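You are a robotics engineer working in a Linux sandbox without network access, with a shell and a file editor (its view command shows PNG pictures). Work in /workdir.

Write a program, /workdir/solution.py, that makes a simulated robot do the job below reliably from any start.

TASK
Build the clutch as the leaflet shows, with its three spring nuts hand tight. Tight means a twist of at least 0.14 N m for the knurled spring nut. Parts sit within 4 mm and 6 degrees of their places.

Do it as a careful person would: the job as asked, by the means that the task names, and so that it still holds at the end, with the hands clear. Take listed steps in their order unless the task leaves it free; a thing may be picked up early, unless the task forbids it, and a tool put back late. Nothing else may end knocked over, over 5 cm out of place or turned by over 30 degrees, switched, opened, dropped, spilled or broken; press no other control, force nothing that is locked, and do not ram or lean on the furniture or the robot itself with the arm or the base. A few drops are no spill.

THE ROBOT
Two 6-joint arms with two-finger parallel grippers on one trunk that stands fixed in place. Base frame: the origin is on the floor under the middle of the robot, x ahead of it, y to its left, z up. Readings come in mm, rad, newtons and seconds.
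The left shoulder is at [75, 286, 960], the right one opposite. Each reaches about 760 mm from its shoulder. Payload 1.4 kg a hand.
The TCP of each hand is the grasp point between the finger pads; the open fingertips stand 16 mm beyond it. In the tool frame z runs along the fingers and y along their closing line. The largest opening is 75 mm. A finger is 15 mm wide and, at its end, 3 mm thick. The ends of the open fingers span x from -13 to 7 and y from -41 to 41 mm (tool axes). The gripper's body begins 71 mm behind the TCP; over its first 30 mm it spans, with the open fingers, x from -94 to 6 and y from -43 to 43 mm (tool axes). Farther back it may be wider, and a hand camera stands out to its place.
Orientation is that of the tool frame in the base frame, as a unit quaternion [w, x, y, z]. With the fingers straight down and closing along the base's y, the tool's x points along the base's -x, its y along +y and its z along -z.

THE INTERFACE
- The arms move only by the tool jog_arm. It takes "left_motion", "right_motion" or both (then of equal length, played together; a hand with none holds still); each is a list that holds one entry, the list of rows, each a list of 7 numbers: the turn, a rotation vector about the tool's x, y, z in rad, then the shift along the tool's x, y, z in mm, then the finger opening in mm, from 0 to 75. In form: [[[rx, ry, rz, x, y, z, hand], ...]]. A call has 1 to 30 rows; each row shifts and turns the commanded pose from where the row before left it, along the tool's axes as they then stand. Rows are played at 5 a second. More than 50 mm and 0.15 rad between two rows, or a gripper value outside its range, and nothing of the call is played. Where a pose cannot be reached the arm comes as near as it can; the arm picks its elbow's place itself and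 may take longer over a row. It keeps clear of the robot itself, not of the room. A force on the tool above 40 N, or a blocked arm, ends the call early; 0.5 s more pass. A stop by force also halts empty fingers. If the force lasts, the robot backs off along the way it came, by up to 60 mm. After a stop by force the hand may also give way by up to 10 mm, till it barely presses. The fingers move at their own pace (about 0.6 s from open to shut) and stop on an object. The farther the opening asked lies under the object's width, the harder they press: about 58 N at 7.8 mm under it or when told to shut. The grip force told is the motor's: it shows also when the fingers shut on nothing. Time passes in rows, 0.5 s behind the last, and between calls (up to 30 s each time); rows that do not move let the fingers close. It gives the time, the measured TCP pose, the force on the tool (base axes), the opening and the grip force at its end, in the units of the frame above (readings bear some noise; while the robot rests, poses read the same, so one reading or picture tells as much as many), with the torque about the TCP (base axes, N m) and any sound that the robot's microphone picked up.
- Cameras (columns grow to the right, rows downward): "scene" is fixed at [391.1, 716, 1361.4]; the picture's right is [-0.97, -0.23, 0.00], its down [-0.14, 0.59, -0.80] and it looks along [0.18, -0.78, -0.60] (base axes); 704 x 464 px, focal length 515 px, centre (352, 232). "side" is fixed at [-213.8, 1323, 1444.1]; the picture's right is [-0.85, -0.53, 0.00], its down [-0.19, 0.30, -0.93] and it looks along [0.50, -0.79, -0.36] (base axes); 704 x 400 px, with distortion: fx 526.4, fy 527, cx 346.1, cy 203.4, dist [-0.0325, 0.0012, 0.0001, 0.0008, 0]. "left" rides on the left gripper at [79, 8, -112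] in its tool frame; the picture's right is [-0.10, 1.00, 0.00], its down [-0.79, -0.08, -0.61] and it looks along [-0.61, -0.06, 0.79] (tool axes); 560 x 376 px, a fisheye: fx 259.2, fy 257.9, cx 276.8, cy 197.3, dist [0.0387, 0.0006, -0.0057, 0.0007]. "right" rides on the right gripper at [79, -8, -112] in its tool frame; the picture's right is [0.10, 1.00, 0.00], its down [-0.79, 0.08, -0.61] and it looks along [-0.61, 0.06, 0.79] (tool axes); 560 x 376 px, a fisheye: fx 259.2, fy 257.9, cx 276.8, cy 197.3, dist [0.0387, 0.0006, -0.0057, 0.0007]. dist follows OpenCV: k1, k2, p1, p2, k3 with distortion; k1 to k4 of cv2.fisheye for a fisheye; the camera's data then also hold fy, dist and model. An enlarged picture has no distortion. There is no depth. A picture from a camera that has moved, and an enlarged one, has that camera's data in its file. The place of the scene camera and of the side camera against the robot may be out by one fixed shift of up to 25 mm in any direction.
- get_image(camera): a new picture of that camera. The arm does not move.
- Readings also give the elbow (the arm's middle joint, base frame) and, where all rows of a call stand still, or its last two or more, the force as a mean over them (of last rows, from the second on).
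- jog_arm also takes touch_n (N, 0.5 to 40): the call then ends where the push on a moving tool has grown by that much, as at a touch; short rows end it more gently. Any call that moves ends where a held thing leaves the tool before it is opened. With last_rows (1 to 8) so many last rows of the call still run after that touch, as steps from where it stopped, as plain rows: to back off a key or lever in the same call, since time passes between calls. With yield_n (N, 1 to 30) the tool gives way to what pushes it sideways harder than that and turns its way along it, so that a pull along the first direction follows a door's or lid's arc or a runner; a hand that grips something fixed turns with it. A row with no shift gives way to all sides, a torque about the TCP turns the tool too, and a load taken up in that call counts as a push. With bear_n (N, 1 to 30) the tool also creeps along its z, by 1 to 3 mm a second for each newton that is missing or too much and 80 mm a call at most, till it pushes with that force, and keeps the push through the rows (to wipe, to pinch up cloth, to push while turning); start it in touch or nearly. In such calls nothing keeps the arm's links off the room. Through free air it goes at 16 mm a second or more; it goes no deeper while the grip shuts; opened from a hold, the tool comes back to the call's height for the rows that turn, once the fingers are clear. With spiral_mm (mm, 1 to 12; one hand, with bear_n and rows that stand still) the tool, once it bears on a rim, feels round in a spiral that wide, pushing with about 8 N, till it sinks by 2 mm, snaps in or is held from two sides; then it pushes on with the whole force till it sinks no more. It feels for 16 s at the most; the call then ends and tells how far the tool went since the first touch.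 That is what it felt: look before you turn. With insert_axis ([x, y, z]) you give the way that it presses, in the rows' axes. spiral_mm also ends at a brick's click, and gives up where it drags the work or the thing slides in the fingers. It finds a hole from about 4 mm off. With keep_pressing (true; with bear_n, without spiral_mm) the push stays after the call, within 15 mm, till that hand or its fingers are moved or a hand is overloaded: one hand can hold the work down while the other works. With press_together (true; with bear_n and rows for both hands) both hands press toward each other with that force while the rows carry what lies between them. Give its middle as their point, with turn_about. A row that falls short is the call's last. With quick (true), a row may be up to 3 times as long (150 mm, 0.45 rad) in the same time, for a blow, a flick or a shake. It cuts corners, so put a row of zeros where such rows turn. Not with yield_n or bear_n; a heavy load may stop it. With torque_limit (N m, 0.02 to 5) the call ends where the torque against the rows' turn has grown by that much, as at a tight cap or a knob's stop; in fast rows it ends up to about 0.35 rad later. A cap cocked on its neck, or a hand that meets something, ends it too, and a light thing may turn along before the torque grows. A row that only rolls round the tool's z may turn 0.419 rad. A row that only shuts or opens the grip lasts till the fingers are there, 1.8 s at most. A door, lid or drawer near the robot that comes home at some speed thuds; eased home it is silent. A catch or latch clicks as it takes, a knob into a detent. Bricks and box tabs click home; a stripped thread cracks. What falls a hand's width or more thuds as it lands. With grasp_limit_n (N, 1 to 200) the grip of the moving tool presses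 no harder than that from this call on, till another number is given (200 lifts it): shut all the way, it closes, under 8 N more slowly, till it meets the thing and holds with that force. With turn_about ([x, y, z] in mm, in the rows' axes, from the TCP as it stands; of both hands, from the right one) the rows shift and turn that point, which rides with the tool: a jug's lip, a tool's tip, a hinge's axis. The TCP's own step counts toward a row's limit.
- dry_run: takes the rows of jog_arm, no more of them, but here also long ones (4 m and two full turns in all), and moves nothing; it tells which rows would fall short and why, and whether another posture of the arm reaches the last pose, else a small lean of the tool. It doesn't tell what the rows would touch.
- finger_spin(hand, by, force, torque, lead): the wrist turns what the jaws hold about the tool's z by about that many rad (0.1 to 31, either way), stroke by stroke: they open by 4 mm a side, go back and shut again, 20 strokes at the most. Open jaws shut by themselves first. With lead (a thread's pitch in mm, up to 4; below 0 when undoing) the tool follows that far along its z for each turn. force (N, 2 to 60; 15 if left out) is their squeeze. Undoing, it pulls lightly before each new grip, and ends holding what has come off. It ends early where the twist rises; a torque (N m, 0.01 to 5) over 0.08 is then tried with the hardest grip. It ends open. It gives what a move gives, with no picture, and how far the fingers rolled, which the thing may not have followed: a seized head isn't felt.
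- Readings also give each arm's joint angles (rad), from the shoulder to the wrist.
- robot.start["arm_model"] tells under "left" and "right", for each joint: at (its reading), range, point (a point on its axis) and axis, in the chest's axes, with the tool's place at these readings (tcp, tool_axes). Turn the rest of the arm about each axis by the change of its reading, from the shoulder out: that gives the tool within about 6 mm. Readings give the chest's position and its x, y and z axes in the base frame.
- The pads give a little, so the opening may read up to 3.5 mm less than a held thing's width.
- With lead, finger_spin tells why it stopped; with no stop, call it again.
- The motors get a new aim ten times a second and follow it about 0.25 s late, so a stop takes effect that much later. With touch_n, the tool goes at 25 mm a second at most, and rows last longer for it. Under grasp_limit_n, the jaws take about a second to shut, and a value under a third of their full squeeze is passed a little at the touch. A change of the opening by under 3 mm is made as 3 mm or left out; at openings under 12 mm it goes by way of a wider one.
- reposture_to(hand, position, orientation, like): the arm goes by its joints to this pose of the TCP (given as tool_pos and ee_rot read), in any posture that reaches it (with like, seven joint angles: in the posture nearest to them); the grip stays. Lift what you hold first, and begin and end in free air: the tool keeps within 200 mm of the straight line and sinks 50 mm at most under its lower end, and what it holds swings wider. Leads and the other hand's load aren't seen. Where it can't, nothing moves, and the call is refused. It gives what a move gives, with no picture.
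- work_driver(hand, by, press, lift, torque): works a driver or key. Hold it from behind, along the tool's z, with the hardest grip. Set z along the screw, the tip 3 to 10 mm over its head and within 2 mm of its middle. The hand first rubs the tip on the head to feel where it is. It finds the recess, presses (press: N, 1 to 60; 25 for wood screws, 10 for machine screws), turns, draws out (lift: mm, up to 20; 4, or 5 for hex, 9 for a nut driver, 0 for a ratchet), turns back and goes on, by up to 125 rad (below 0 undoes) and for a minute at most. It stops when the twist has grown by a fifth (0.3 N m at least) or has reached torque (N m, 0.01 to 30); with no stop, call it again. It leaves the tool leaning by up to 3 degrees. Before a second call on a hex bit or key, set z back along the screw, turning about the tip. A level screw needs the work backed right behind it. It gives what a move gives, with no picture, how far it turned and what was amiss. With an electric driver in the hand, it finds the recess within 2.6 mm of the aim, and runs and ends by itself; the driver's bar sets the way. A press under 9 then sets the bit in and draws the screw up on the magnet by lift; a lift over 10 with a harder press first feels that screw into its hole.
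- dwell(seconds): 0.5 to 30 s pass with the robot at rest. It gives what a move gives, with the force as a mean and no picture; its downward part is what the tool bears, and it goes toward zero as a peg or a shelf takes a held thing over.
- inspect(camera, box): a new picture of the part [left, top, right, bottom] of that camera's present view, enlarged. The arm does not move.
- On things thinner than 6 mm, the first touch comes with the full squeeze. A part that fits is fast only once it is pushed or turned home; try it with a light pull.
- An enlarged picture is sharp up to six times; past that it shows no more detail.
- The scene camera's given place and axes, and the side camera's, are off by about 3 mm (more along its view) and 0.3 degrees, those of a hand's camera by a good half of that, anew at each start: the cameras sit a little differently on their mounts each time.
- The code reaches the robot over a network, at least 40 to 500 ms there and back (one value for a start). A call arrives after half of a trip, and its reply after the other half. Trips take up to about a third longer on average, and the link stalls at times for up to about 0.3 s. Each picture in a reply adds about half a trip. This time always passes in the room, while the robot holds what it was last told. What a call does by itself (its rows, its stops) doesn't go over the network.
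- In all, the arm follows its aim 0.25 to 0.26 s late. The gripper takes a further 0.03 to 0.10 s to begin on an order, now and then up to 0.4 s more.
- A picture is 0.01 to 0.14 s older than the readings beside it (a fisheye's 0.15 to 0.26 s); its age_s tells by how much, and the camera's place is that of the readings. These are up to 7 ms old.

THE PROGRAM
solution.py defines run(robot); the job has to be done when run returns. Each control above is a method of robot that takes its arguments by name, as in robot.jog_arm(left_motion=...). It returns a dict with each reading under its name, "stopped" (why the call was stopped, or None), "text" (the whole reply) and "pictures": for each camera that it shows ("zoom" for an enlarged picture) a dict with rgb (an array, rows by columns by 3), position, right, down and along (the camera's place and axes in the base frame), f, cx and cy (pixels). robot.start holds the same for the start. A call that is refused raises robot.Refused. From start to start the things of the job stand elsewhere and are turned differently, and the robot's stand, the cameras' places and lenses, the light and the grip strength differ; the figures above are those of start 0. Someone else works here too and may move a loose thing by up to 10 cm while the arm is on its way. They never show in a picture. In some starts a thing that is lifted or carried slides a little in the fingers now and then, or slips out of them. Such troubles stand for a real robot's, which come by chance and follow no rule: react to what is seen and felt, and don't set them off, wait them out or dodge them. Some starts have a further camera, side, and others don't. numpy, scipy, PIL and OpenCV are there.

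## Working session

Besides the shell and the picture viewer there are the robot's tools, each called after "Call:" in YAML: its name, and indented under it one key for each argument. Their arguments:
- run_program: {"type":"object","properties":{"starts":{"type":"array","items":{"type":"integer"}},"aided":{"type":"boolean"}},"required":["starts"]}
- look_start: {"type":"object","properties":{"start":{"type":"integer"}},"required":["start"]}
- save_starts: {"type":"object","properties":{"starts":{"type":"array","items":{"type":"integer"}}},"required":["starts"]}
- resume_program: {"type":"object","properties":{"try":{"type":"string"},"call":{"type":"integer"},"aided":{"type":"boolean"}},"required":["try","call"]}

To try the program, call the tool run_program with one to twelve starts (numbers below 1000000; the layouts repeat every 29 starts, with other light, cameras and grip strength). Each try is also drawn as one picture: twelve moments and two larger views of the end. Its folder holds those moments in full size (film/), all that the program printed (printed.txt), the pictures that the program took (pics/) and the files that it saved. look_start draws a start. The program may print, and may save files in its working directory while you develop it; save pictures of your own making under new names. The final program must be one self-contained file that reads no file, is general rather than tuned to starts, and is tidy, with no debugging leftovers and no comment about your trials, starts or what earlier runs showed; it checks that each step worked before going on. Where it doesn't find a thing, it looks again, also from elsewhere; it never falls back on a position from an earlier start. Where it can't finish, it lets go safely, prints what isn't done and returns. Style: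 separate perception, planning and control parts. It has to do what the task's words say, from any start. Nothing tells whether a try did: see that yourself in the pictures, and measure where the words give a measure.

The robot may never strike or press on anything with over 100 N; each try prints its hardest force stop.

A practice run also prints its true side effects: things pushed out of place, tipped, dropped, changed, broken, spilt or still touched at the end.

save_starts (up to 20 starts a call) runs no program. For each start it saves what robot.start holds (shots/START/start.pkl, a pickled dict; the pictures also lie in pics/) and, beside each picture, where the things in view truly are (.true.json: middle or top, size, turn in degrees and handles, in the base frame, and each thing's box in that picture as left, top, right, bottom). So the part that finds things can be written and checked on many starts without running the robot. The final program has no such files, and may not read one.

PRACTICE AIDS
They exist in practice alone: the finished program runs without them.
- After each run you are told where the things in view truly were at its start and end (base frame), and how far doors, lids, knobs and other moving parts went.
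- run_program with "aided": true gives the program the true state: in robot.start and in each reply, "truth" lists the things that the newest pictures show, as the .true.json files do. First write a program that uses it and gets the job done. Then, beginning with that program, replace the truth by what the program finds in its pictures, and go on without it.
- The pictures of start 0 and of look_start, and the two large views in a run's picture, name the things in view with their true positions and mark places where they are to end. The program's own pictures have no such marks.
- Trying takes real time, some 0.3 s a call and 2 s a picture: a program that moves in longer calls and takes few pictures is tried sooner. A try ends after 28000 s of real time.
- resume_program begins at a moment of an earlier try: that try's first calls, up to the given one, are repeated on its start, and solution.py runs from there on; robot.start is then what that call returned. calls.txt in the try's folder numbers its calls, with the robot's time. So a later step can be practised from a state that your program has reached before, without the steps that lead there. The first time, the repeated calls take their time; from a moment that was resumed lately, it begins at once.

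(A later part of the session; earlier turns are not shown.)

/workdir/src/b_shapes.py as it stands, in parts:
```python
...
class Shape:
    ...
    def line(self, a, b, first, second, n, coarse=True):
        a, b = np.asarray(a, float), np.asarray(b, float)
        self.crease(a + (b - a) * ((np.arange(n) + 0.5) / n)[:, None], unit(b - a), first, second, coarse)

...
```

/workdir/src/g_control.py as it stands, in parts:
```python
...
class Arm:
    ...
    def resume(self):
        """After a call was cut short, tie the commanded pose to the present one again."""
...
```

```bash
cd /workdir
grep -v 'travel\|tray q\|basket q\|search\|settle\|identify\|#' runs/025_start23/log.txt | cut -c1-210 | awk 'NR>8' | head -150; tail -2 runs/025_start23/calls.txt
```

```text
 103 c67   TRUTH before grip (array([ 1.9, -2.8,  0.5]), 'tilt', 0, 'believed 0', 'z', [758.0, 761.0])
 104 c68 grip 18.20 expected 13.50
 106 c69 TROUBLE the grip on the friction plate failed
 112 c73 MOVE friction plate [457.3 167.9 758.1] tilt 0.1 yaw 2.8 left cost 2.84 pitch 25 rest False
 129 c82   lower -0.3,-0.3,-17.5/0 -1.0,1.3,-13.8/1 0.9,0.2,-7.7/-0 0.3,-0.4,-3.5/0 -0.1,-0.1,-0.4/1 turn [-0.1  0.  -0.1]
 129 c83   TRUTH before grip (array([ 1.2, -1.4,  0.4]), 'tilt', 0, 'believed 0', 'z', [758.0, 761.0])
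 132 c84 grip 10.80 expected 13.50
 134 c86 in hand [-3.4  0.4  1.3] [-2.3 -0.2 -5.6]
 134 c86 placing [-0.  -0.  73.9] tilt 0.0 yaw 135.0 pitch 25 cost 2.01
 161 c100   lower 0.4,0.3,-23.2/-0 -0.4,0.8,-19.5/3 0.1,0.3,-13.3/1 0.0,-0.1,-5.5/0 -0.5,0.3,-0.8/1 1.3,-0.1,4.4/-3 turn [-0.1  0.   0.1]
 162 c103   lined [-0.4  0.2  0.4] [-0.2  0.2  0.1]
 162 c103   lower -0.4,0.2,0.4/-3 turn [-0.2  0.2  0.1]
 162 c104   TRUTH lowered (array([ 0.6,  0.2, -0.1]), 'tilt', 0, 'believed 0', 'z', [813.0, 817.0])
 162 c105 release [ 0.2  0.4 73.5] tilt 0.3 yaw 134.9
 175 c113   TRUTH seated (array([ 2. , -1. ,  0.5]), 'tilt', 0, 'believed 0', 'z', [782.0, 785.0])
 175 c113 CHECKPOINT 1
 181 c116 MOVE steel plate [449.9 317.4 758.1] tilt 0.0 yaw 8.8 left cost 1.93 pitch 25 rest False
 201 c127   lower -0.3,-0.1,-16.2/-0 -1.0,-0.0,-11.9/0 0.2,0.9,-6.8/0 -0.7,-0.1,-2.1/0 0.3,0.4,-0.5/1 turn [-0.1  0.1 -0. ]
 201 c128   TRUTH before grip (array([ 0.8, -1. , -0. ]), 'tilt', 0, 'believed 0', 'z', [758.0, 760.0])
 204 c129 grip 11.50 expected 13.00
 206 c131 in hand [ 1.1  1.4 -2.1] [1.2 0.  2.7]
 206 c131 placing [ 0.  -0.  75.5] tilt 0.0 yaw 24.0 pitch 25 cost 1.89
 226 c142   lower -0.6,-0.1,-21.7/-3 0.4,1.2,-17.7/-0 0.7,0.9,-11.3/0 0.9,0.5,-3.0/-1 1.0,0.6,0.1/-1 turn [-0.1 -0.3  0.2]
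 231 c148   lined [-0.   0.7 -0.1] [-0. -0.  0.]
 233 c150   lined [ 0.   0.6 -0.2] [-0.  -0.1  0. ]
 233 c150   lower 0.0,0.6,-0.2/-4 turn [-0.  -0.1  0. ]
 233 c151   TRUTH lowered (array([ 1. , -0.4,  0.4]), 'tilt', 0, 'believed 0', 'z', [816.0, 818.0])
 233 c152 release [ 0.5 -0.1 75.6] tilt 0.1 yaw 23.9
 246 c160   TRUTH seated (array([ 1., -1.,  0.]), 'tilt', 0, 'believed 0', 'z', [785.0, 787.0])
 246 c160 CHECKPOINT 2
 258 c164 MOVE friction plate [ 619.5 -191.1  758.1] tilt 0.0 yaw -0.1 right cost 2.77 pitch 40 rest False
 272 c172   lower -0.5,-0.6,-17.7/0 0.3,0.5,-11.3/-1 -1.3,0.3,-8.4/1 -0.1,0.5,-3.5/1 0.2,0.3,0.1/1 turn [-0. -0.  0.]
 272 c173   TRUTH before grip (array([1.2, 1.2, 0.4]), 'tilt', 0, 'believed 0', 'z', [758.0, 761.0])
 274 c174 grip 10.80 expected 13.50
 277 c176 in hand [ 0.5  0.2 -4.9] [ 3.8 -1.   4.7]
 277 c176 placing [ 0.  -0.  77.6] tilt 0.0 yaw 45.0 pitch 39 cost 1.97
 297 c187   lower -0.6,-0.2,-22.2/-1 -1.1,-0.1,-18.4/3 0.4,0.4,-10.5/1 0.5,-0.4,-3.0/1 0.0,0.1,0.0/1 turn [ 0.1  0.1 -0. ]
 297 c189   lined [ 0.6 -0.2 -0.7] [0.2 0.1 0.1]
 297 c189   lower 0.6,-0.2,-0.7/1 turn [0.2 0.1 0.1]
 297 c190   TRUTH lowered (array([ 0.6, -0.2,  0.2]), 'tilt', 0, 'believed 0', 'z', [818.0, 822.0])
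 297 c191 release [-0.3 -0.6 78.3] tilt 0.2 yaw 44.9
 306 c198   TRUTH seated (array([-0. , -0. ,  0.5]), 'tilt', 0, 'believed 0', 'z', [787.0, 790.0])
 306 c198 CHECKPOINT 3
 316 c202 MOVE steel plate [606.6 174.6 758.1] tilt 0.0 yaw 8.8 left cost 1.74 pitch 35 rest False
 330 c210   lower 0.2,-0.8,-16.9/0 0.9,-0.7,-11.2/-2 -0.5,-0.0,-7.5/-0 -0.6,-0.1,-3.7/0 1.0,-0.2,2.2/-2 turn [ 0.2 -0.1 -0.1]
 332 c213   TRUTH before grip (array([ 0., -2., -0.]), 'tilt', 0, 'believed 0', 'z', [758.0, 760.0])
 334 c214 grip 11.50 expected 13.00
 337 c216 in hand [ 1.8 -1.4 -0.9] [-1.7 -0.  -2.5]
 337 c216 placing [ 0.  -0.  73.8] tilt 0.0 yaw 132.0 pitch 35 cost 1.52
 356 c226   lower -0.4,-0.7,-25.1/-2 0.3,-0.6,-18.6/-2 1.0,-1.6,-9.2/-4 -0.4,0.5,-3.0/-3 -0.3,0.3,-0.7/-3 turn [-0.   0.1  0. ]
 356 c228   lined [-0.7  0.  -1.6] [-0.   0.1  0. ]
 365 c236   lined [0.3 1.  1.3] [0.2 0.1 0.1]
 375 c245   lined [ 1.5  0.2 -0.5] [ 0.1 -0.2  0.1]
 378 c248   lined [ 0.1  0.9 -1.8] [0.1 0.2 0. ]
 380 c250   lined [ 0.4  0.6 -0.7] [0.2 0.2 0.1]
 382 c251   lower 0.4,0.6,-0.7/-6 0.4,0.6,-0.7/-6 turn [0.2 0.2 0. ]
 382 c252   TRUTH lowered (array([ 0.4, -0.4, -0.4]), 'tilt', 0, 'believed 0', 'z', [814.0, 817.0])
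 382 c253 release [ 0.6 -0.5 74.4] tilt 0.3 yaw 131.9
 389 c260   TRUTH seated (array([-0., -1.,  0.]), 'tilt', 0, 'believed 0', 'z', [790.0, 792.0])
 389 c260 CHECKPOINT 4
 395 c263 MOVE friction plate [602.7 326.2 758.1] tilt 0.0 yaw 20.1 left cost 2.22 pitch 30 rest False
 411 c272   lower -0.8,-0.5,-16.8/0 -0.3,-0.3,-13.2/1 0.6,0.3,-7.5/0 0.0,-0.3,-3.1/1 -1.9,-1.0,-1.2/2 -0.6,0.1,0.8/1 turn [-0.1  0.2  0. ]
 418 c278 TROUBLE the fingers did not get around the friction plate
 426 c282 MOVE friction plate [598.  325.7 758. ] tilt 0.0 yaw 30.0 left cost 2.49 pitch 30 rest False
 443 c291   lower -0.8,-0.4,-16.5/0 0.3,-0.8,-11.4/-0 -0.4,0.9,-7.3/0 -0.5,-0.7,-3.9/1 -0.1,-0.5,0.0/1 turn [ 0.   0.1 -0.1]
 443 c292   TRUTH before grip (array([0.2, 1. , 9.4]), 'tilt', 17, 'believed 0', 'z', [746.0, 793.0])
 445 c293 grip 0.00 expected 13.50
 447 c294 TROUBLE the grip on the friction plate failed
 455 c297 gone friction plate [597.8 325.8 758.1] tilt 0.0 yaw 30.0 0.29
 455 c298 TROUBLE the friction plate is no longer where it was
 458 c301 MOVE friction plate [600.2 349.1 758.1] tilt 0.1 yaw 23.8 left cost 1.44 pitch 30 rest False
 473 c309   lower -0.5,-0.5,-17.6/0 0.2,-1.0,-12.4/-1 -0.5,-0.4,-8.4/0 -0.2,-0.5,-4.3/1 -0.4,0.2,-0.4/1 turn [ 0.   0.1 -0.1]
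 476 c312   TRUTH before grip (array([-0.1, -1.2,  0.4]), 'tilt', 0, 'believed 0', 'z', [758.0, 761.0])
 478 c313 grip 11.20 expected 13.50
 481 c315 in hand [ 2.7  0.7 -4.2] [ 3.3 -0.1  5.4]
 481 c315 placing [ 0. -0. 77.] tilt 0.0 yaw 90.0 pitch 30 cost 1.57
 497 c324   lower -0.4,-0.9,-24.2/1 -0.0,-0.6,-17.3/0 0.4,-0.2,-10.0/-0 -0.0,-0.3,-3.2/-0 -0.5,0.1,0.1/-0 turn [ 0.  -0.2 -0.2]
 497 c326   lined [-0.8  0.2 -0.9] [ 0.  -0.1 -0.2]
 503 c331   lined [ 0.2 -0.5  0.7] [ 0.  -0.1 -0.2]
 503 c331   lower 0.2,-0.5,0.7/-3 turn [ 0.  -0.1 -0.2]
 503 c332   TRUTH lowered (array([ 1.2, -0.5,  0.2]), 'tilt', 0, 'believed 0', 'z', [816.0, 820.0])
 503 c333 release [-0.5 -0.1 76.3] tilt 0.1 yaw 90.3
 511 c340   TRUTH seated (array([1. , 1. , 0.5]), 'tilt', 0, 'believed 0', 'z', [792.0, 796.0])
 511 c340 CHECKPOINT 5
 518 c343 MOVE clutch lifter [ 488.1 -396.3  749. ] tilt 0.0 yaw 0.0 right cost 0.82 pitch 45 rest False
 533 c353   lower -0.2,0.7,-18.8/-0 0.3,-0.6,-13.1/-1 0.9,-0.9,-7.1/-2 -1.3,0.0,-3.5/-1 -1.1,0.2,-1.4/1 -0.6,-0.8,0.2/1 turn [ 0.1  0.1 -0.2]
 533 c354   TRUTH before grip (array([ 1.8,  1. , -0.3]), 'tilt', 0, 'believed 0', 'z', [749.0, 769.0])
 535 c355 grip 14.30 expected 15.50
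 538 c357 in hand [ 0.3 -0.2 -0.4] [ 0.5  0.2 -0.5]
 538 c357 placing [ 0.  -0.  48.5] tilt 0.0 yaw 160.0 pitch 45 cost 0.61
 561 c372   lower 0.1,-0.7,-37.9/-2 -0.9,-1.4,-34.1/1 0.4,0.0,-26.6/0 -0.4,0.3,-19.5/0 -1.2,-0.4,-12.8/1 -0.2,0.4,-5.2/-0 -0.1,-0.4,-0.3/0 turn [ 0.1  0.2 -0.1]
 561 c375   lined [-0.3  0.  -1.1] [ 0.   0.2 -0.2]
 568 c379   lower -0.3,0.0,-12.9/0 -0.7,-0.0,-9.9/0 0.4,0.7,-5.7/-1 0.4,-0.4,-3.9/0 0.2,0.4,0.3/-1 turn [ 0.  -0.2  0.1]
 568 c380   TRUTH lowered (array([0.2, 0.4, 0.5]), 'tilt', 0, 'believed 0', 'z', [789.0, 809.0])
 568 c381 release [ 0.4 -0.3 48.2] tilt 0.2 yaw 160.0
 576 c388   TRUTH seated (array([-0. , -0. ,  1.7]), 'tilt', 0, 'believed 0', 'z', [783.0, 804.0])
 576 c388 CHECKPOINT 6
 582 c391 MOVE pressure plate [ 619.4 -341.5  758.1] tilt 0.0 yaw 29.8 right cost 0.52 pitch 35 rest False
 600 c402   lower -0.5,0.2,-17.4/-2 -1.6,0.1,-15.2/0 -0.9,-0.3,-9.8/-0 0.3,-0.2,-4.1/-1 -0.5,-0.3,-1.1/0 -0.1,0.7,0.1/0 turn [0.1 0.  0.1]
 601 c404   TRUTH before grip (array([ 1.5,  1.6, -0.5]), 'tilt', 0, 'believed 0', 'z', [758.0, 783.0])
 603 c405 grip 12.90 expected 15.50
 605 c407 in hand [-1.5  0.1 -0.6] [ 5.8 -0.   8.3]
 605 c407 placing [ 0.  -0.  59.3] tilt 0.0 yaw 120.0 pitch 35 cost 0.38
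 624 c419   lower 0.6,0.0,-27.9/-4 -0.7,-1.7,-22.8/-2 0.3,-0.5,-15.8/-2 0.4,-0.3,-8.5/-2 -0.2,-0.2,-1.9/-2 0.4,0.8,0.9/-3 turn [ 0.1 -0.1 -0.1]
 629 c425   lined [ 0.8 -0.4  0.8] [-0.  -0.1  0.3]
 631 c427   lined [ 0.8 -0.5  0.9] [-0.1 -0.1 -0.2]
 641 c436   lined [0.4 0.2 1. ] [-0.  -0.2  0.1]
 646 c440   lower 0.4,0.2,-8.4/-6 -1.3,0.5,-7.5/-4 0.0,0.6,-5.4/-3 -0.5,-0.1,-3.6/-2 0.5,0.5,0.4/-2 turn [ 0.1 -0.2  0.1]
 646 c441   TRUTH lowered (array([ 0.4, -0.6, -0.3]), 'tilt', 0, 'believed 0', 'z', [798.0, 824.0])
 646 c442 release [ 0.4 -0.5 58.9] tilt 0.2 yaw 119.9
 653 c449   TRUTH seated (array([-0. , -1. ,  0.6]), 'tilt', 0, 'believed 0', 'z', [796.0, 821.0])
 653 c449 CHECKPOINT 7
 660 c452 MOVE spring cup [ 524.9 -177.   749. ] tilt 0.0 yaw -0.0 right cost 0.72 pitch 30 rest False
 674 c460   lower -0.6,-0.6,-18.5/0 -0.0,0.9,-13.4/-0 0.2,0.2,-8.5/-0 -0.5,-0.0,-3.3/-0 -0.9,-0.0,-0.2/0 turn [-0.1  0.1  0.1]
 674 c461   TRUTH before grip (array([1. , 1.1, 0. ]), 'tilt', 0, 'believed 0', 'z', [749.0, 771.0])
 677 c462 grip 24.50 expected 25.00
 679 c464 in hand [ 0.  0. -1.] [ 0.1  0.1 -0. ]
 679 c464 placing [ 0.4 23.7 59.7] tilt 0.0 yaw 100.0 pitch 30 cost 0.72
 693 c477   lined [ 0.1 -0.3  1.4] [ 0.  -0.2  0.1]
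 709 c490   lower 0.1,-0.3,-35.4/-4 1.4,-0.2,-31.9/-4 0.4,0.0,-30.6/-2 0.1,0.4,-26.8/-3 -0.7,0.0,-26.9/-0 -0.7,-0.2,-24.5/0 0.6,-0.2,-21.0/-0 -0.1,-0.2,-18.4/0 -0.5,-0.2,-15.4/0 -0.3,-0.0,-12.0/-0 -0.1,0.7,-7.8
 709 c491   TRUTH lowered (array([ 0.7, -0.7,  0.5]), 'tilt', 0, 'believed 0', 'z', [799.0, 821.0])
 709 c492 release [ 0.6 23.4 58.5] tilt 0.1 yaw 100.2
 716 c499   TRUTH seated (array([0.3, 0.1, 0.5]), 'tilt', 0, 'believed 0', 'z', [789.0, 811.0])
 716 c499 CHECKPOINT 8
 721 c502 MOVE spring cup [ 416.3 -282.3  749. ] tilt 0.1 yaw -0.0 right cost 0.82 pitch 30 rest False
 733 c510   lower -0.1,-0.7,-17.9/0 -0.4,0.9,-12.2/-1 0.1,0.5,-8.0/0 -0.3,-0.4,-3.6/1 0.0,-0.1,-0.0/1 turn [0.1 0.  0.2]
 733 c511   TRUTH before grip (array([ 1.6,  0.3, -0. ]), 'tilt', 0, 'believed 0', 'z', [749.0, 771.0])
 735 c512 grip 24.80 expected 25.00
 738 c514 in hand [ 0.1 -0.  -0. ] [ 0.1  0.1 -0.1]
 738 c514 placing [-20.4 -12.2  58.9] tilt 0.0 yaw 150.0 pitch 30 cost 0.77
 758 c531   lined [ 0.4 -0.1 -1.6] [0.  0.2 0.1]
 776 c545   lower 0.4,-0.1,-39.2/-7 -0.4,-0.5,-37.8/-5 0.1,-0.8,-37.8/-2 -0.2,-0.5,-36.2/-1 0.4,-0.1,-30.4/-3 -0.7,-1.2,-30.0/-1 0.4,0.0,-26.6/-1 0.3,0.2,-23.3/-1 -0.3,-0.1,-20.5/-1 -0.0,-0.2,-18.5/-0 -0.5,0.3,
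 776 c546   TRUTH lowered (array([ 0.7,  0. , -0. ]), 'tilt', 0, 'believed 0', 'z', [799.0, 822.0])
 776 c547 release [-20.3 -12.8  59. ] tilt 0.3 yaw 150.1
 784 c554   TRUTH seated (array([ 0.2, -0.1,  0.5]), 'tilt', 0, 'believed 0', 'z', [789.0, 811.0])
 784 c554 CHECKPOINT 9
 789 c557 MOVE spring cup [ 470.3 -286.   749. ] tilt 0.1 yaw -0.0 right cost 0.61 pitch 20 rest False
 801 c566   lower 0.6,0.4,-15.6/-1 0.8,0.5,-10.1/-1 -1.4,1.1,-6.2/-0 0.1,1.6,-0.8/-1 0.3,0.6,0.1/-1 turn [ 0.1 -0.   0.1]
 803 c568   TRUTH before grip (array([ 1.6,  0.1, -0. ]), 'tilt', 0, 'believed 0', 'z', [749.0, 771.0])
 805 c569 grip 24.10 expected 25.00
 807 c571 in hand [-0.7  0.2 -1. ] [-0.4 -0.1  0.1]
 807 c571 placing [ 21.2 -12.3  59.8] tilt 0.0 yaw 120.0 pitch 20 cost 0.68
 817 c580   lined [-0.5  0.6 -1.3] [ 0.2 -0.   0.3]
 828 c590   lined [-0.9 -1.2 -1.4] [-0.1  0.2 -0. ]
 831 c594   lined [ 0.  -0.6 -1.7] [ 0. -0. -0.]
 850 c609   lower 0.0,-0.6,-38.4/-5 -0.4,-0.8,-36.6/-4 1.0,0.5,-32.6/-5 -0.5,-0.1,-32.3/-2 0.0,0.2,-29.1/-2 -0.5,-0.1,-26.5/-2 -0.8,-0.1,-25.0/-0 0.5,0.4,-21.0/-1 -0.2,-0.5,-16.4/-3 0.4,0.6,-13.3/-3 -0.1,0.3,-1
 850 c610   TRUTH lowered (array([-0.2,  0.1, -0.2]), 'tilt', 1, 'believed 0', 'z', [800.0, 823.0])
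 850 c611 release [ 21.  -11.9  60.2] tilt 0.2 yaw 120.0
 857 c618   TRUTH seated (array([ 1.1, -0.7,  0.5]), 'tilt', 0, 'believed 0', 'z', [789.0, 811.0])
 857 c618 CHECKPOINT 10
1159 2028.0 s jog_arm
1160 2031.8 s jog_arm
```

View /workdir/runs/025_start23/film.png

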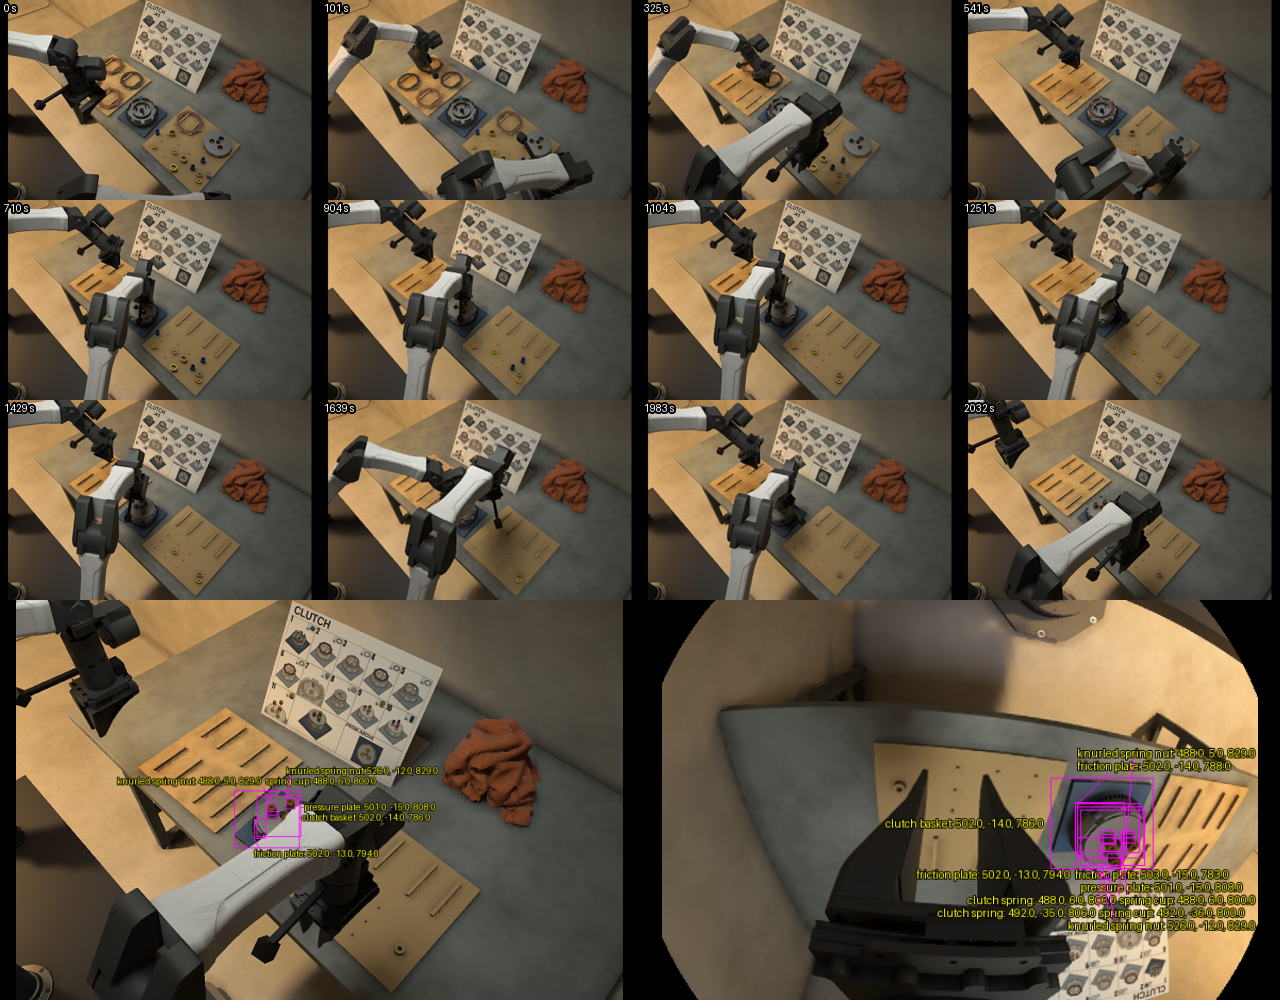

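```bash
cd /workdir && cat > S <<'E'
#!/bin/bash
# short log: S run_dir [from_checkpoint [to_checkpoint]]
awk -v a="${2:--1}" -v b="${3:-99}" 'BEGIN{on=(a<0)} /CHECKPOINT/{on=($4>=a && $4<b)} on' $1/log.txt | grep -v 'travel\|tray q\|basket q\|settle\|identify\|mount\|discover' | cut -c1-${W:-170}
E
chmod +x S; ./S runs/025_start23 10 | grep -v ' lower \|TRUTH before\|placing\|#.* q ' | awk '!/stroke [0-9]/ || NR%6==0' | head -130
```

```text
 857 c618 CHECKPOINT 10
 860 c621 MOVE clutch spring [ 483.1 -130.7  749. ] tilt 0.0 yaw 101.8 right cost 0.35 pitch 30 rest False
 881 c637 grip 14.70 expected 15.50
 884 c639 in hand [0.5 0.6 0.2] [-1.1 -0.2  0.6]
 912 c664   lined [0.3 0.3 0.1] [ 0.2 -0.  -0.3]
 925 c674   TRUTH lowered (array([0.4, 0.3, 0.1]), 'tilt', 1, 'believed 0', 'z', [794.0, 827.0])
 925 c675 release [ 0.6 23.7 54. ] tilt 0.1 yaw -49.2
 932 c681 seated ['#282', '#283'] 0.63(50,t1) 0.61(50,t1) 0.61(49,t2) 0.62(50,t1) [-0.4 24.  49.8] tilt 1.4 yaw -86.9
 932 c682   TRUTH seated (array([0.8, 0.2, 1. ]), 'tilt', 0, 'believed 0', 'z', [791.0, 823.0])
 932 c682 CHECKPOINT 11
 937 c685 MOVE clutch spring [ 468.2 -334.8  749. ] tilt 0.0 yaw -24.5 right cost 0.24 pitch 25 rest False
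 952 c696 grip 15.40 expected 15.50
 955 c698 in hand [-0.4  0.2  0.8] [-0.3 -0.7  0.2]
 974 c713   lined [ 0.8 -1.3 -0.2] [-0.2 -0.1 -0.2]
 984 c722   lined [ 0.9 -0.9  0.6] [-0.1 -0.  -0.2]
 989 c728   lined [-0.2 -0.3 -0.7] [ 0.   0.1 -0.3]
1002 c739   TRUTH lowered (array([ 0.6, -1.1,  0.9]), 'tilt', 1, 'believed 0', 'z', [794.0, 827.0])
1002 c740 release [-21.3 -11.6  54.1] tilt 0.1 yaw -109.8
1009 c746 seated ['#305', '#306'] 0.62(50,t2) 0.61(51,t1) 0.57(49,t2) 0.60(50,t2) [-20.8 -11.5  49.9] tilt 1.6 yaw -121.9
1009 c747   TRUTH seated (array([ 1.5, -0.7,  1. ]), 'tilt', 0, 'believed 0', 'z', [791.0, 823.0])
1009 c747 CHECKPOINT 12
1032 c757 MOVE clutch spring [ 519.3 -345.7  749.1] tilt 0.3 yaw -84.7 right cost 0.20 pitch 20 rest False
1050 c769 grip 14.30 expected 15.50
1053 c771 in hand [ 0.3  0.3 -0.4] [-0.6 -0.9  0.2]
1070 c785   lined [ 0.7 -1.2 -0.6] [-0.2  0.1 -0.2]
1081 c795   lined [-0.2 -0.2 -0.2] [-0.1  0.   0. ]
1094 c806   TRUTH lowered (array([ 0.9,  0. , -0. ]), 'tilt', 0, 'believed 0', 'z', [794.0, 826.0])
1094 c807 release [ 21. -12.  54.] tilt 0.2 yaw 65.9
1101 c813 seated ['#330', '#331'] 0.64(50,t0) 0.56(53,t2) 0.63(51,t1) 0.67(50,t1) [ 20.6 -11.6  50.3] tilt 0.5 yaw 14.3
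1101 c814   TRUTH seated (array([0.8, 0.4, 1. ]), 'tilt', 0, 'believed 0', 'z', [791.0, 823.0])
1101 c814 CHECKPOINT 13
1106 c817 MOVE knurled spring nut [ 429.9 -165.6  749. ] tilt 0.0 yaw 0.0 right cost 0.13 pitch 30 rest False
1121 c828 grip 17.50 expected 18.30
1124 c830 in hand [-0.6  0.  -0.2] [ 0.2  0.3 -0.1]
1136 c842   lined [-0.1 -1.2  0.3] [ 0.2 -0.1 -0.1]
1145 c850   lined [ 0.7 -0.9 -1.6] [-0.1 -0.3 -0.1]
1150 c855   lined [0.2 0.  0.6] [ 0.1 -0.1 -0.1]
1175 c877   TRUTH lowered (array([ 0.3, -0.2,  0.6]), 'tilt', 0, 'believed 0', 'z', [828.0, 841.0])
1177 c878 release [ 0.2 24.  88. ] tilt 0.5 yaw 80.5
1184 c884 seated ['#352', '#353'] 0.74(88,t0) 0.74(88,t0) [-0.1 24.  87.6] tilt 0.4 yaw 80.5
1184 c885   TRUTH seated (array([ 0.1, -0.4,  0.3]), 'tilt', 0, 'believed 0', 'z', [828.0, 841.0])
1184 c885 strokes right pitch 40 stroke 90
1251 c910   stroke 522 [0.6 1.6 1.8] [ 0.2 -0.1  0.3]
1296 c917   stroke 1044 [0.2 0.8 0.3] [-0.1  0.3  0.4]
1339 c924   stroke 1566 [-0.3 -0.9 -0.7] [ 0.   0.1 -0.2]
1382 c930   stroke 2088 [ 0.9  0.6 -0.2] [-0.1  0.2  0.1]
1397 c933   TRUTH run down (array([-0. , -0.4, -5.3]), 'tilt', 0, 'believed 0', 'z', [822.0, 835.0])
1421 c943 TIGHT True
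1427 c948 seated ['#362', '#363'] 0.77(82,t1) 0.77(82,t1) [ 0.  23.9 81.8] tilt 0.6 yaw 0.0
1427 c949   TRUTH tight (array([ 0.1, -0.4,  0.5]), 'tilt', 0, 'believed 0', 'z', [822.0, 835.0])
1427 c949 CHECKPOINT 14
1431 c952 MOVE knurled spring nut [ 470.5 -241.2  749. ] tilt 0.1 yaw 0.1 right cost 0.13 pitch 25 rest False
1450 c965 grip 17.50 expected 18.30
1453 c967 in hand [-1.6  0.1 -0.5] [-0.  -0.1  0. ]
1462 c976   lined [ 0.2 -0.4 -1.8] [ 0.2 -0.1  0.1]
1469 c981   TRUTH lowered (array([-0.2, -0.3,  0.7]), 'tilt', 0, 'believed 0', 'z', [828.0, 841.0])
1471 c982 release [-20.4 -12.   87.8] tilt 0.3 yaw 40.7
1477 c987 seated ['#380', '#381'] 0.75(88,t0) 0.75(88,t0) [-20.9 -12.   87.6] tilt 0.3 yaw 40.7
1477 c988   TRUTH seated (array([-0. , -0.5,  0.2]), 'tilt', 0, 'believed 0', 'z', [828.0, 841.0])
1512 c1005   stroke 174 [ 0.4 -1.2  1.8] [-0.   0.3 -0. ]
1556 c1012   stroke 696 [-0.  -0.2  0.8] [0.2 0.  0. ]
1600 c1018   stroke 1218 [-0.4  0.5 -0.8] [ 0.2 -0.1  0. ]
1646 c1026   stroke 1740 [-0.3  0.1 -0.9] [ 0.3 -0.1  0.4]
1689 c1032   stroke 2262 [-1.2  0.4 -0.9] [0.  0.1 0.2]
1697 c1034   TRUTH run down (array([-0. , -0.4, -5.6]), 'tilt', 0, 'believed 0', 'z', [822.0, 835.0])
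1718 c1044 TIGHT True
1725 c1049 seated ['#390', '#391'] 0.74(82,t1) 0.74(82,t1) [-20.9 -11.9  81.9] tilt 0.9 yaw -0.0
1725 c1050   TRUTH tight (array([-0. , -0.5,  0.4]), 'tilt', 0, 'believed 0', 'z', [822.0, 835.0])
1725 c1050 CHECKPOINT 15
1730 c1053 MOVE knurled spring nut [ 447.8 -382.8  749. ] tilt 0.1 yaw -0.0 right cost 0.05 pitch 25 rest False
1745 c1064 grip 18.20 expected 18.30
1748 c1066 in hand [-0.3  0.  -0.1] [ 0.2  0.3 -0.1]
1763 c1077   lined [0.2 0.1 0.3] [ 0.   0.1 -0.1]
1769 c1082   TRUTH lowered (array([-4.1, 41.1, -5.2]), 'tilt', 0, 'believed 0', 'z', [822.0, 835.0])
1772 c1083 release [ 20.5 -12.2  87.7] tilt 0.2 yaw 100.5
1778 c1088 seated ['#408', '#409'] 0.74(88,t1) 0.74(88,t1) [ 20.8 -12.1  87.5] tilt 0.7 yaw 100.5
1778 c1089   TRUTH seated (array([-4.1, 40.9, -5.8]), 'tilt', 0, 'believed 0', 'z', [822.0, 835.0])
1827 c1114   stroke 261 [-0.2 -1.6 -1.1] [-0.   0.2 -0.1]
1871 c1121   stroke 783 [-0.   0.8 -1.3] [-0.3  0.3  0. ]
1914 c1127   stroke 1305 [ 0.4 -0.  -1.2] [-0.4  0.1  0. ]
1959 c1134   stroke 1827 [-1.2 -0.5 -1.8] [-0.1 -0.  -0.1]
1998 c1142   TRUTH run down (array([-4.1, 41. , -5.3]), 'tilt', 0, 'believed 0', 'z', [822.0, 835.0])
2016 c1152 TIGHT True
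2022 c1157 seated ['#418', '#419'] 0.74(82,t0) 0.74(82,t0) [ 20.8 -12.2  81.9] tilt 0.4 yaw -0.0
2022 c1158   TRUTH tight (array([-4.1, 40.9,  0.4]), 'tilt', 0, 'believed 0', 'z', [822.0, 835.0])
2031 c1160 END cpu 102.10
```

```bash
cd /workdir && grep -h 'tighten\|!!' runs/025_start*/log.txt | cut -c1-200 | head -40; echo; ./S runs/025_start2 | grep 'TROUBLE\|BLOCK\|NOT SE\|grip [0-9]\|in hand\|SLIP\|UNSEEN\|CHECK\| gap \|gone\|search' | cut -c1-150 | grep -v tighten | head -90
```

```text
 346 c243 !! jog_arm stopped in row 5 (right hand): the held thing left the tool; the commanded pose is now the measured one
1323 c897 !! jog_arm stopped in row 3 (right hand): the torque grew by the amount asked; the commanded pose is now the measured one
1323 c897   tighten stopped in row 3 (right hand): the torque grew by the amount asked; the commanded pose is now the measured one turned -2.8 gap 17.60
1334 c902 !! jog_arm stopped in row 19 (right hand): the torque grew by the amount asked; the commanded pose is now the measured one
1334 c902   tighten stopped in row 19 (right hand): the torque grew by the amount asked; the commanded pose is now the measured one turned -33.5 gap 17.50
1606 c999 !! jog_arm stopped in row 18 (left hand): the torque grew by the amount asked; the commanded pose is now the measured one
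1606 c999   tighten stopped in row 18 (left hand): the torque grew by the amount asked; the commanded pose is now the measured one turned -31.7 gap 17.60
1613 c1004 !! jog_arm stopped in row 3 (left hand): the torque grew by the amount asked; the commanded pose is now the measured one
1613 c1004   tighten stopped in row 3 (left hand): the torque grew by the amount asked; the commanded pose is now the measured one turned -1.3 gap 17.90
1914 c1121 !! jog_arm stopped in row 13 (right hand): the torque grew by the amount asked; the commanded pose is now the measured one
1914 c1121   tighten stopped in row 13 (right hand): the torque grew by the amount asked; the commanded pose is now the measured one turned -20.7 gap 17.80
1922 c1127 !! jog_arm stopped in row 6 (right hand): the torque grew by the amount asked; the commanded pose is now the measured one
1922 c1127   tighten stopped in row 6 (right hand): the torque grew by the amount asked; the commanded pose is now the measured one turned -8.8 gap 17.40
1405 c935 !! jog_arm stopped in row 19 (right hand): the torque grew by the amount asked; the commanded pose is now the measured one
1405 c935   tighten stopped in row 19 (right hand): the torque grew by the amount asked; the commanded pose is now the measured one turned -32.9 gap 17.10
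1420 c942 !! jog_arm stopped in row 18 (right hand): the torque grew by the amount asked; the commanded pose is now the measured one
1420 c942   tighten stopped in row 18 (right hand): the torque grew by the amount asked; the commanded pose is now the measured one turned -29.5 gap 17.50
1707 c1037 !! jog_arm stopped in row 24 (left hand): the torque grew by the amount asked; the commanded pose is now the measured one
1707 c1037   tighten stopped in row 24 (left hand): the torque grew by the amount asked; the commanded pose is now the measured one turned -42.0 gap 17.10
1717 c1043 !! jog_arm stopped in row 4 (left hand): the torque grew by the amount asked; the commanded pose is now the measured one
1717 c1043   tighten stopped in row 4 (left hand): the torque grew by the amount asked; the commanded pose is now the measured one turned -4.7 gap 17.50
2004 c1144 !! jog_arm stopped in row 9 (right hand): the torque grew by the amount asked; the commanded pose is now the measured one
2004 c1144   tighten stopped in row 9 (right hand): the torque grew by the amount asked; the commanded pose is now the measured one turned -13.5 gap 17.50
2015 c1151 !! jog_arm stopped in row 9 (right hand): the torque grew by the amount asked; the commanded pose is now the measured one
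2015 c1151   tighten stopped in row 9 (right hand): the torque grew by the amount asked; the commanded pose is now the measured one turned -14.8 gap 17.50

  51 c40 search ['clutch spring', 'clutch lifter', 'spring cup', 'pressure plate'] [ 452. -176.  740.]
  66 c45 search ['clutch lifter', 'spring cup', 'pressure plate'] [ 452. -346.  740.]
  72 c51 search ['pressure plate'] [422. -36. 740.]
  79 c55 CHECKPOINT 0
 109 c70 grip 12.70 expected 13.50
 111 c72 in hand [ 0.4  0.3 -1.8] [ 1.5 -0.1  1.1]
 152 c103 CHECKPOINT 1
 184 c123 grip 11.80 expected 13.00
 186 c125 in hand [2.7 1.  0.2] [ 1.9 -0.1  2.1]
 214 c148 CHECKPOINT 2
 236 c161 grip 12.90 expected 13.50
 238 c163 in hand [-1.8  0.  -1.5] [ 0.1  0.2 -0.4]
 263 c185 CHECKPOINT 3
 287 c199 grip 11.80 expected 13.00
 289 c201 in hand [ 2.3 -1.4 -0.7] [-1.6  0.1 -1.3]
 318 c227 CHECKPOINT 4
 339 c239 grip 10.60 expected 13.50
 342 c241 in hand [ 3.2  0.4 -2.7] [ 3.7 -0.3  4.6]
 346 c243   gap 10.60 0.00
 346 c243 TROUBLE a part slipped out of the right hand
 346 c243 search ['friction plate'] [ 578. -179.  740.]
 390 c270 grip 12.70 expected 13.50
 392 c272 in hand [-2.   0.2 -1. ] [-0.9  0.1  1.1]
 419 c294 CHECKPOINT 5
 440 c309 grip 14.80 expected 15.50
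 443 c311 in hand [-0.2  0.1 -1.4] [-0.2  0.2  0.2]
 463 c327 #164 right lifter q 0.74 40 innov [ 0.  -0.1  0. ] [-0.  -0.2 -0. ] UNSEEN
 472 c337 #167 right lifter q 0.65 32 innov [0. 0. 0.] [ 0.1 -0.2 -0. ] UNSEEN
 481 c344 CHECKPOINT 6
 485 c347 #172 right plate q 0.18 225 innov [-7.8  0.3 -4. ] [-1.7  0.  -1.4] UNSEEN
 490 c350 #173 right plate q 0.31 277 innov [7.7 7.5 1.9] [-1.5 -3.  -2.9] UNSEEN
 497 c353 #174 right plate q 0.13 284 innov [ 5.2  1.1 -1.1] [0.2 5.6 2.5] UNSEEN
 497 c353 TROUBLE the pressure plate is not what it seemed
 497 c353 search ['pressure plate'] [295. -47. 740.]
 501 c356 search ['pressure plate'] [423. -38. 740.]
 505 c360 search ['pressure plate'] [ 453. -178.  740.]
 510 c364 search ['pressure plate'] [458. 173. 740.]
 524 c369 search ['pressure plate'] [567.  -3. 740.]
 539 c373 search ['pressure plate'] [ 453. -348.  740.]
 544 c376 search ['pressure plate'] [ 623. -178.  740.]
 548 c380 search ['pressure plate'] [628. 176. 740.]
 557 c384 search ['pressure plate'] [456. 343. 740.]
 562 c387 search ['pressure plate'] [ 623. -348.  740.]
 586 c404 grip 13.20 expected 15.50
 589 c406 in hand [-0.7  0.2 -1. ] [-0.3  0.1 -0.1]
 621 c431 CHECKPOINT 7
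 642 c446 grip 24.80 expected 25.00
 644 c448 in hand [-0.4 -0.1  0.1] [ 0.2  0.4 -0.2]
 679 c481 CHECKPOINT 8
 699 c496 grip 24.80 expected 25.00
 702 c498 in hand [-0.9  0.1  0.1] [ 0.1  0.  -0.1]
 739 c532 CHECKPOINT 9
 766 c549 grip 24.90 expected 25.00
 769 c551 in hand [-1.  -0.1 -1.2] [ 0.3  0.6 -0.2]
 803 c582 CHECKPOINT 10
 823 c597 grip 14.80 expected 15.50
 826 c599 in hand [-0.8  0.2 -0.8] [-0.2  0.4  0.2]
 858 c629 CHECKPOINT 11
 882 c646 grip 15.30 expected 15.50
 884 c648 in hand [-1.3 -0.  -0.9] [ 0.1 -0.3 -0.1]
 919 c679 CHECKPOINT 12
 945 c694 grip 15.30 expected 15.50
 947 c696 in hand [-1.3 -0.1 -1. ] [ 0.2 -0.3 -0.1]
 980 c726 CHECKPOINT 13
 999 c740 grip 17.50 expected 18.30
1001 c742 in hand [-0.3  0.1  0.5] [-0.1 -0.1  0.1]
1023 c763 BLOCKED 3.64
1057 c798 BLOCKED 3.03
1073 c814 BLOCKED 3.69
1342 c910 CHECKPOINT 14
1360 c923 grip 18.10 expected 18.30
1363 c925 in hand [-0.3  0.   0.6] [ 0.1 -0.2 -0.1]
1621 c1011 CHECKPOINT 15
1642 c1025 grip 18.10 expected 18.30
1644 c1027 in hand [-0.3  0.  -1. ] [ 0.1  0.5 -0.1]
```

```bash
cd /workdir && awk '$1>=76 && $1<=135' runs/025_start23/log.txt | cut -c1-190; echo ......; awk '$1>=389 && $1<=460' runs/025_start23/log.txt | cut -c1-190
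```

```text
  81 c53 travel left lag [-1.5  1.5  1.3] [-0.4  0.1  0.4] r 448
  81 c54 #38 left tray q 0.83 177 innov [-1.1 -1.3 -0.1] [ 0.1  0.1 -0.3] sur 1
  81 c55 #39 left plate q 0.69 332 innov [ 0.9 -1.5  0.9] [ 0.   0.  -0.2] sur 1
  81 c55 MOVE friction plate [599.9 324.6 758. ] tilt 0.0 yaw 17.7 left cost 2.78 pitch 30 rest False
  93 c57 travel left lag [ 0.8 -0.9  3.7] [ 0.1 -0.3 -0.1] r 488
  93 c58 #40 left plate q 0.66 396 innov [0.2 1.8 0.5] [ 0.2 -0.2  0.2] sur 1
  95 c60 #41 left plate q 0.67 359 innov [ 0.6  0.7 -0.2] [-0.   0.1  0. ] sur 1
  97 c61   settle 1 [ 2.   0.1 -1.7] [ 0.1 -0.3 -0. ] -> [-0.6 -0.3 -1.4] [-0.1  0.3  0. ] press -0.5 
 101 c65   lower -0.6,-0.3,-16.9/-0 0.4,-1.2,-10.9/-1 0.0,-0.7,-6.8/-0 -0.2,0.3,-2.7/0 0.4,0.3,3.0/-3 turn [0.1 0.1 0. ]
 101 c66 #42 left plate q 0.67 340 innov [ 0.3 -0.6 -0.1] [ 0.   0.  -0.1] sur 1
 103 c67   settle 1 [ 0.7 -0.2  2.9] [ 0.1  0.1 -0.1] -> [-0.2 -0.4  0.4] [-0.  0. -0.] press -2.5 
 103 c67   TRUTH before grip (array([ 1.9, -2.8,  0.5]), 'tilt', 0, 'believed 0', 'z', [758.0, 761.0])
 104 c68 grip 18.20 expected 13.50
 106 c69 TROUBLE the grip on the friction plate failed
 112 c71 travel left lag [ 0.  -0.  -1.2] [ 0.2  0.5 -0.2] r 348
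 112 c72 #43 left tray q 0.83 228 innov [ 0.8 -2.1 -0.2] [-0.1 -0.1 -0. ] sur 1
 112 c73 #44 left plate q 0.86 339 innov [-0.3 -0.9  1.4] [-0.3 -0.   0. ] sur 3
 112 c73 MOVE friction plate [457.3 167.9 758.1] tilt 0.1 yaw 2.8 left cost 2.84 pitch 25 rest False
 122 c75 travel left lag [0.5 2.  3.3] [-0.  -0.4  0.1] r 454
 122 c76 #45 left plate q 0.82 396 innov [ 0.1 -1.1 -0.2] [ 0.1 -0.  -0.2] sur 1
 124 c78 #46 left plate q 0.78 354 innov [-0.4 -0.9 -0. ] [-0.   0.  -0.1] sur 1
 124 c78   settle 0 [-0.3 -0.3 -1.9] [ 0.1 -0.2  0.1] -> [-0.3 -0.3 -1.9] [ 0.1 -0.2  0.1] press 0.0 
 129 c82   lower -0.3,-0.3,-17.5/0 -1.0,1.3,-13.8/1 0.9,0.2,-7.7/-0 0.3,-0.4,-3.5/0 -0.1,-0.1,-0.4/1 turn [-0.1  0.  -0.1]
 129 c83 #47 left plate q 0.78 340 innov [ 0.   0.6 -0.4] [-0.   0.1  0.1] sur 2
 129 c83   settle 0 [-0.1  0.5 -0.9] [-0.1  0.   0. ] -> [-0.1  0.5 -0.9] [-0.1  0.   0. ] press 0.8 
 129 c83   TRUTH before grip (array([ 1.2, -1.4,  0.4]), 'tilt', 0, 'believed 0', 'z', [758.0, 761.0])
 132 c84 grip 10.80 expected 13.50
 134 c86 #48 left plate q 0.75 309 innov [ 2.7 -4.1 -0.1] [-0.2 -0.   5.8] sur 9
 134 c86 in hand [-3.4  0.4  1.3] [-2.3 -0.2 -5.6]
 134 c86 placing [-0.  -0.  73.9] tilt 0.0 yaw 135.0 pitch 25 cost 2.01
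......
 389 c257 travel left lag [-0.4  1.4  1.7] [ 0.1 -0.4 -0.1] r 513
 389 c258 #125 left basket q 0.75 960 innov [ 0.1  0.1 -0.4] [-0.1  0.  -0. ] sur 1
 389 c259 #126 right basket q 0.72 915 innov [ 0.   0.2 -0.4] [-0.1 -0.  -0. ] sur 1
 389 c259 seated ['#127', '#128'] 0.77(50,t0) 0.40(65,t3) 0.47(58,t11) 0.44(55,t10) 0.42(55,t9) 0.42(59,t9) 0.43(56,t8) 0.46(56,t8) [ 0.8 -0.5 50. ] tilt 0.4 yaw 131.9
 389 c260   TRUTH seated (array([-0., -1.,  0.]), 'tilt', 0, 'believed 0', 'z', [790.0, 792.0])
 389 c260 CHECKPOINT 4
 395 c261 travel left lag [ 1.3 -0.1  2.1] [-0.3 -0.4 -0.2] r 452
 395 c262 #129 left tray q 0.84 216 innov [-0.3  0.8 -0.7] [0.  0.1 0.1] sur 1
 395 c263 #130 left plate q 0.69 396 innov [-0.4 -0.1  0.6] [ 0. -0. -0.] sur 1
 395 c263 MOVE friction plate [602.7 326.2 758.1] tilt 0.0 yaw 20.1 left cost 2.22 pitch 30 rest False
 403 c264 travel left lag [1.7 1.3 4. ] [ 0.2 -0.2 -0.3] r 548
 403 c265 #131 left plate q 0.68 396 innov [-1.2  1.5  0.2] [ 0.1 -0.2 -0. ] sur 3
 405 c267 #132 left plate q 0.68 360 innov [-0.1  0.5 -0.2] [0.  0.1 0.1] sur 1
 405 c267   settle 0 [-0.8 -0.5 -1.3] [ 0.   0.1 -0.1] -> [-0.8 -0.5 -1.3] [ 0.   0.1 -0.1] press 0.0 
 411 c272   lower -0.8,-0.5,-16.8/0 -0.3,-0.3,-13.2/1 0.6,0.3,-7.5/0 0.0,-0.3,-3.1/1 -1.9,-1.0,-1.2/2 -0.6,0.1,0.8/1 turn [-0.1  0.2  0. ]
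 411 c273 #133 left plate q 0.66 343 innov [-1.6 -0.1  0.2] [0.  0.2 4.3] SLIP 357 sur 1
 418 c278   settle 5 [-6. -0.  1.] [-0.1  0.4  4.3] -> [-0.4  1.9 -2. ] [-0.2  0.2 -0. ] press -4.7 UNSETTLED
 418 c278 TROUBLE the fingers did not get around the friction plate
 426 c280 travel left lag [1.3 2.6 0.8] [-0.1 -0.3 -0. ] r 455
 426 c281 #134 left tray q 0.83 212 innov [-0.5 -1.6 -0.6] [-0.   0.1 -0.2] sur 2
 426 c282 #135 left plate q 0.69 383 innov [-0.5 -0.   0.3] [ 0.  0. -0.] sur 0
 426 c282 MOVE friction plate [598.  325.7 758. ] tilt 0.0 yaw 30.0 left cost 2.49 pitch 30 rest False
 434 c283 travel left lag [-0.2  1.5  2.6] [ 0.5 -0.1 -0.2] r 532
 434 c284 #136 left plate q 0.69 396 innov [-1.1  1.4  0.4] [ 0.1 -0.1  0.1] sur 3
 437 c286 #137 left plate q 0.67 364 innov [-0.2  0.3  0.1] [0.  0.1 0.1] sur 0
 438 c287   settle 1 [-2.2  0.8 -3.8] [0.2 0.4 0.1] -> [-0.8 -0.4 -1. ] [ 0.   0.  -0.1] press 0.3 
 443 c291   lower -0.8,-0.4,-16.5/0 0.3,-0.8,-11.4/-0 -0.4,0.9,-7.3/0 -0.5,-0.7,-3.9/1 -0.1,-0.5,0.0/1 turn [ 0.   0.1 -0.1]
 443 c292 #138 left plate q 0.32 344 innov [0.3 1.4 0.4] [-0.  -0.1 -0. ] UNSEEN
 443 c292   settle 0 [-0.1 -0.5  0. ] [ 0.   0.1 -0.1] -> [-0.1 -0.5  0. ] [ 0.   0.1 -0.1] press 0.8 
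 443 c292   TRUTH before grip (array([0.2, 1. , 9.4]), 'tilt', 17, 'believed 0', 'z', [746.0, 793.0])
 445 c293 grip 0.00 expected 13.50
 447 c294 TROUBLE the grip on the friction plate failed
 455 c296 travel left lag [1.5 1.3 2.8] [-0.1 -0.5  0.1] r 450
 455 c297 #139 left tray q 0.78 216 innov [-0.1 -1.6 -0.4] [-0.   0.  -0.1] sur 2
 455 c297 gone friction plate [597.8 325.8 758.1] tilt 0.0 yaw 30.0 0.29
 455 c298 #140 identify_plate 0.84 friction plate [600.1 349.  759.1] tilt 0.1 yaw 23.7
 455 c298 TROUBLE the friction plate is no longer where it was
 458 c299 travel left lag [1.6 0.9 2.3] [ 0.  -0.2  0. ] r 454
 458 c300 #141 left tray q 0.86 181 innov [-0.1  1.1 -0.5] [0.  0.  0.1] sur 2
 458 c301 #142 left plate q 0.84 396 innov [-0.   0.   0.7] [-0.  -0.1 -0. ] sur 1
 458 c301 MOVE friction plate [600.2 349.1 758.1] tilt 0.1 yaw 23.8 left cost 1.44 pitch 30 rest False
```

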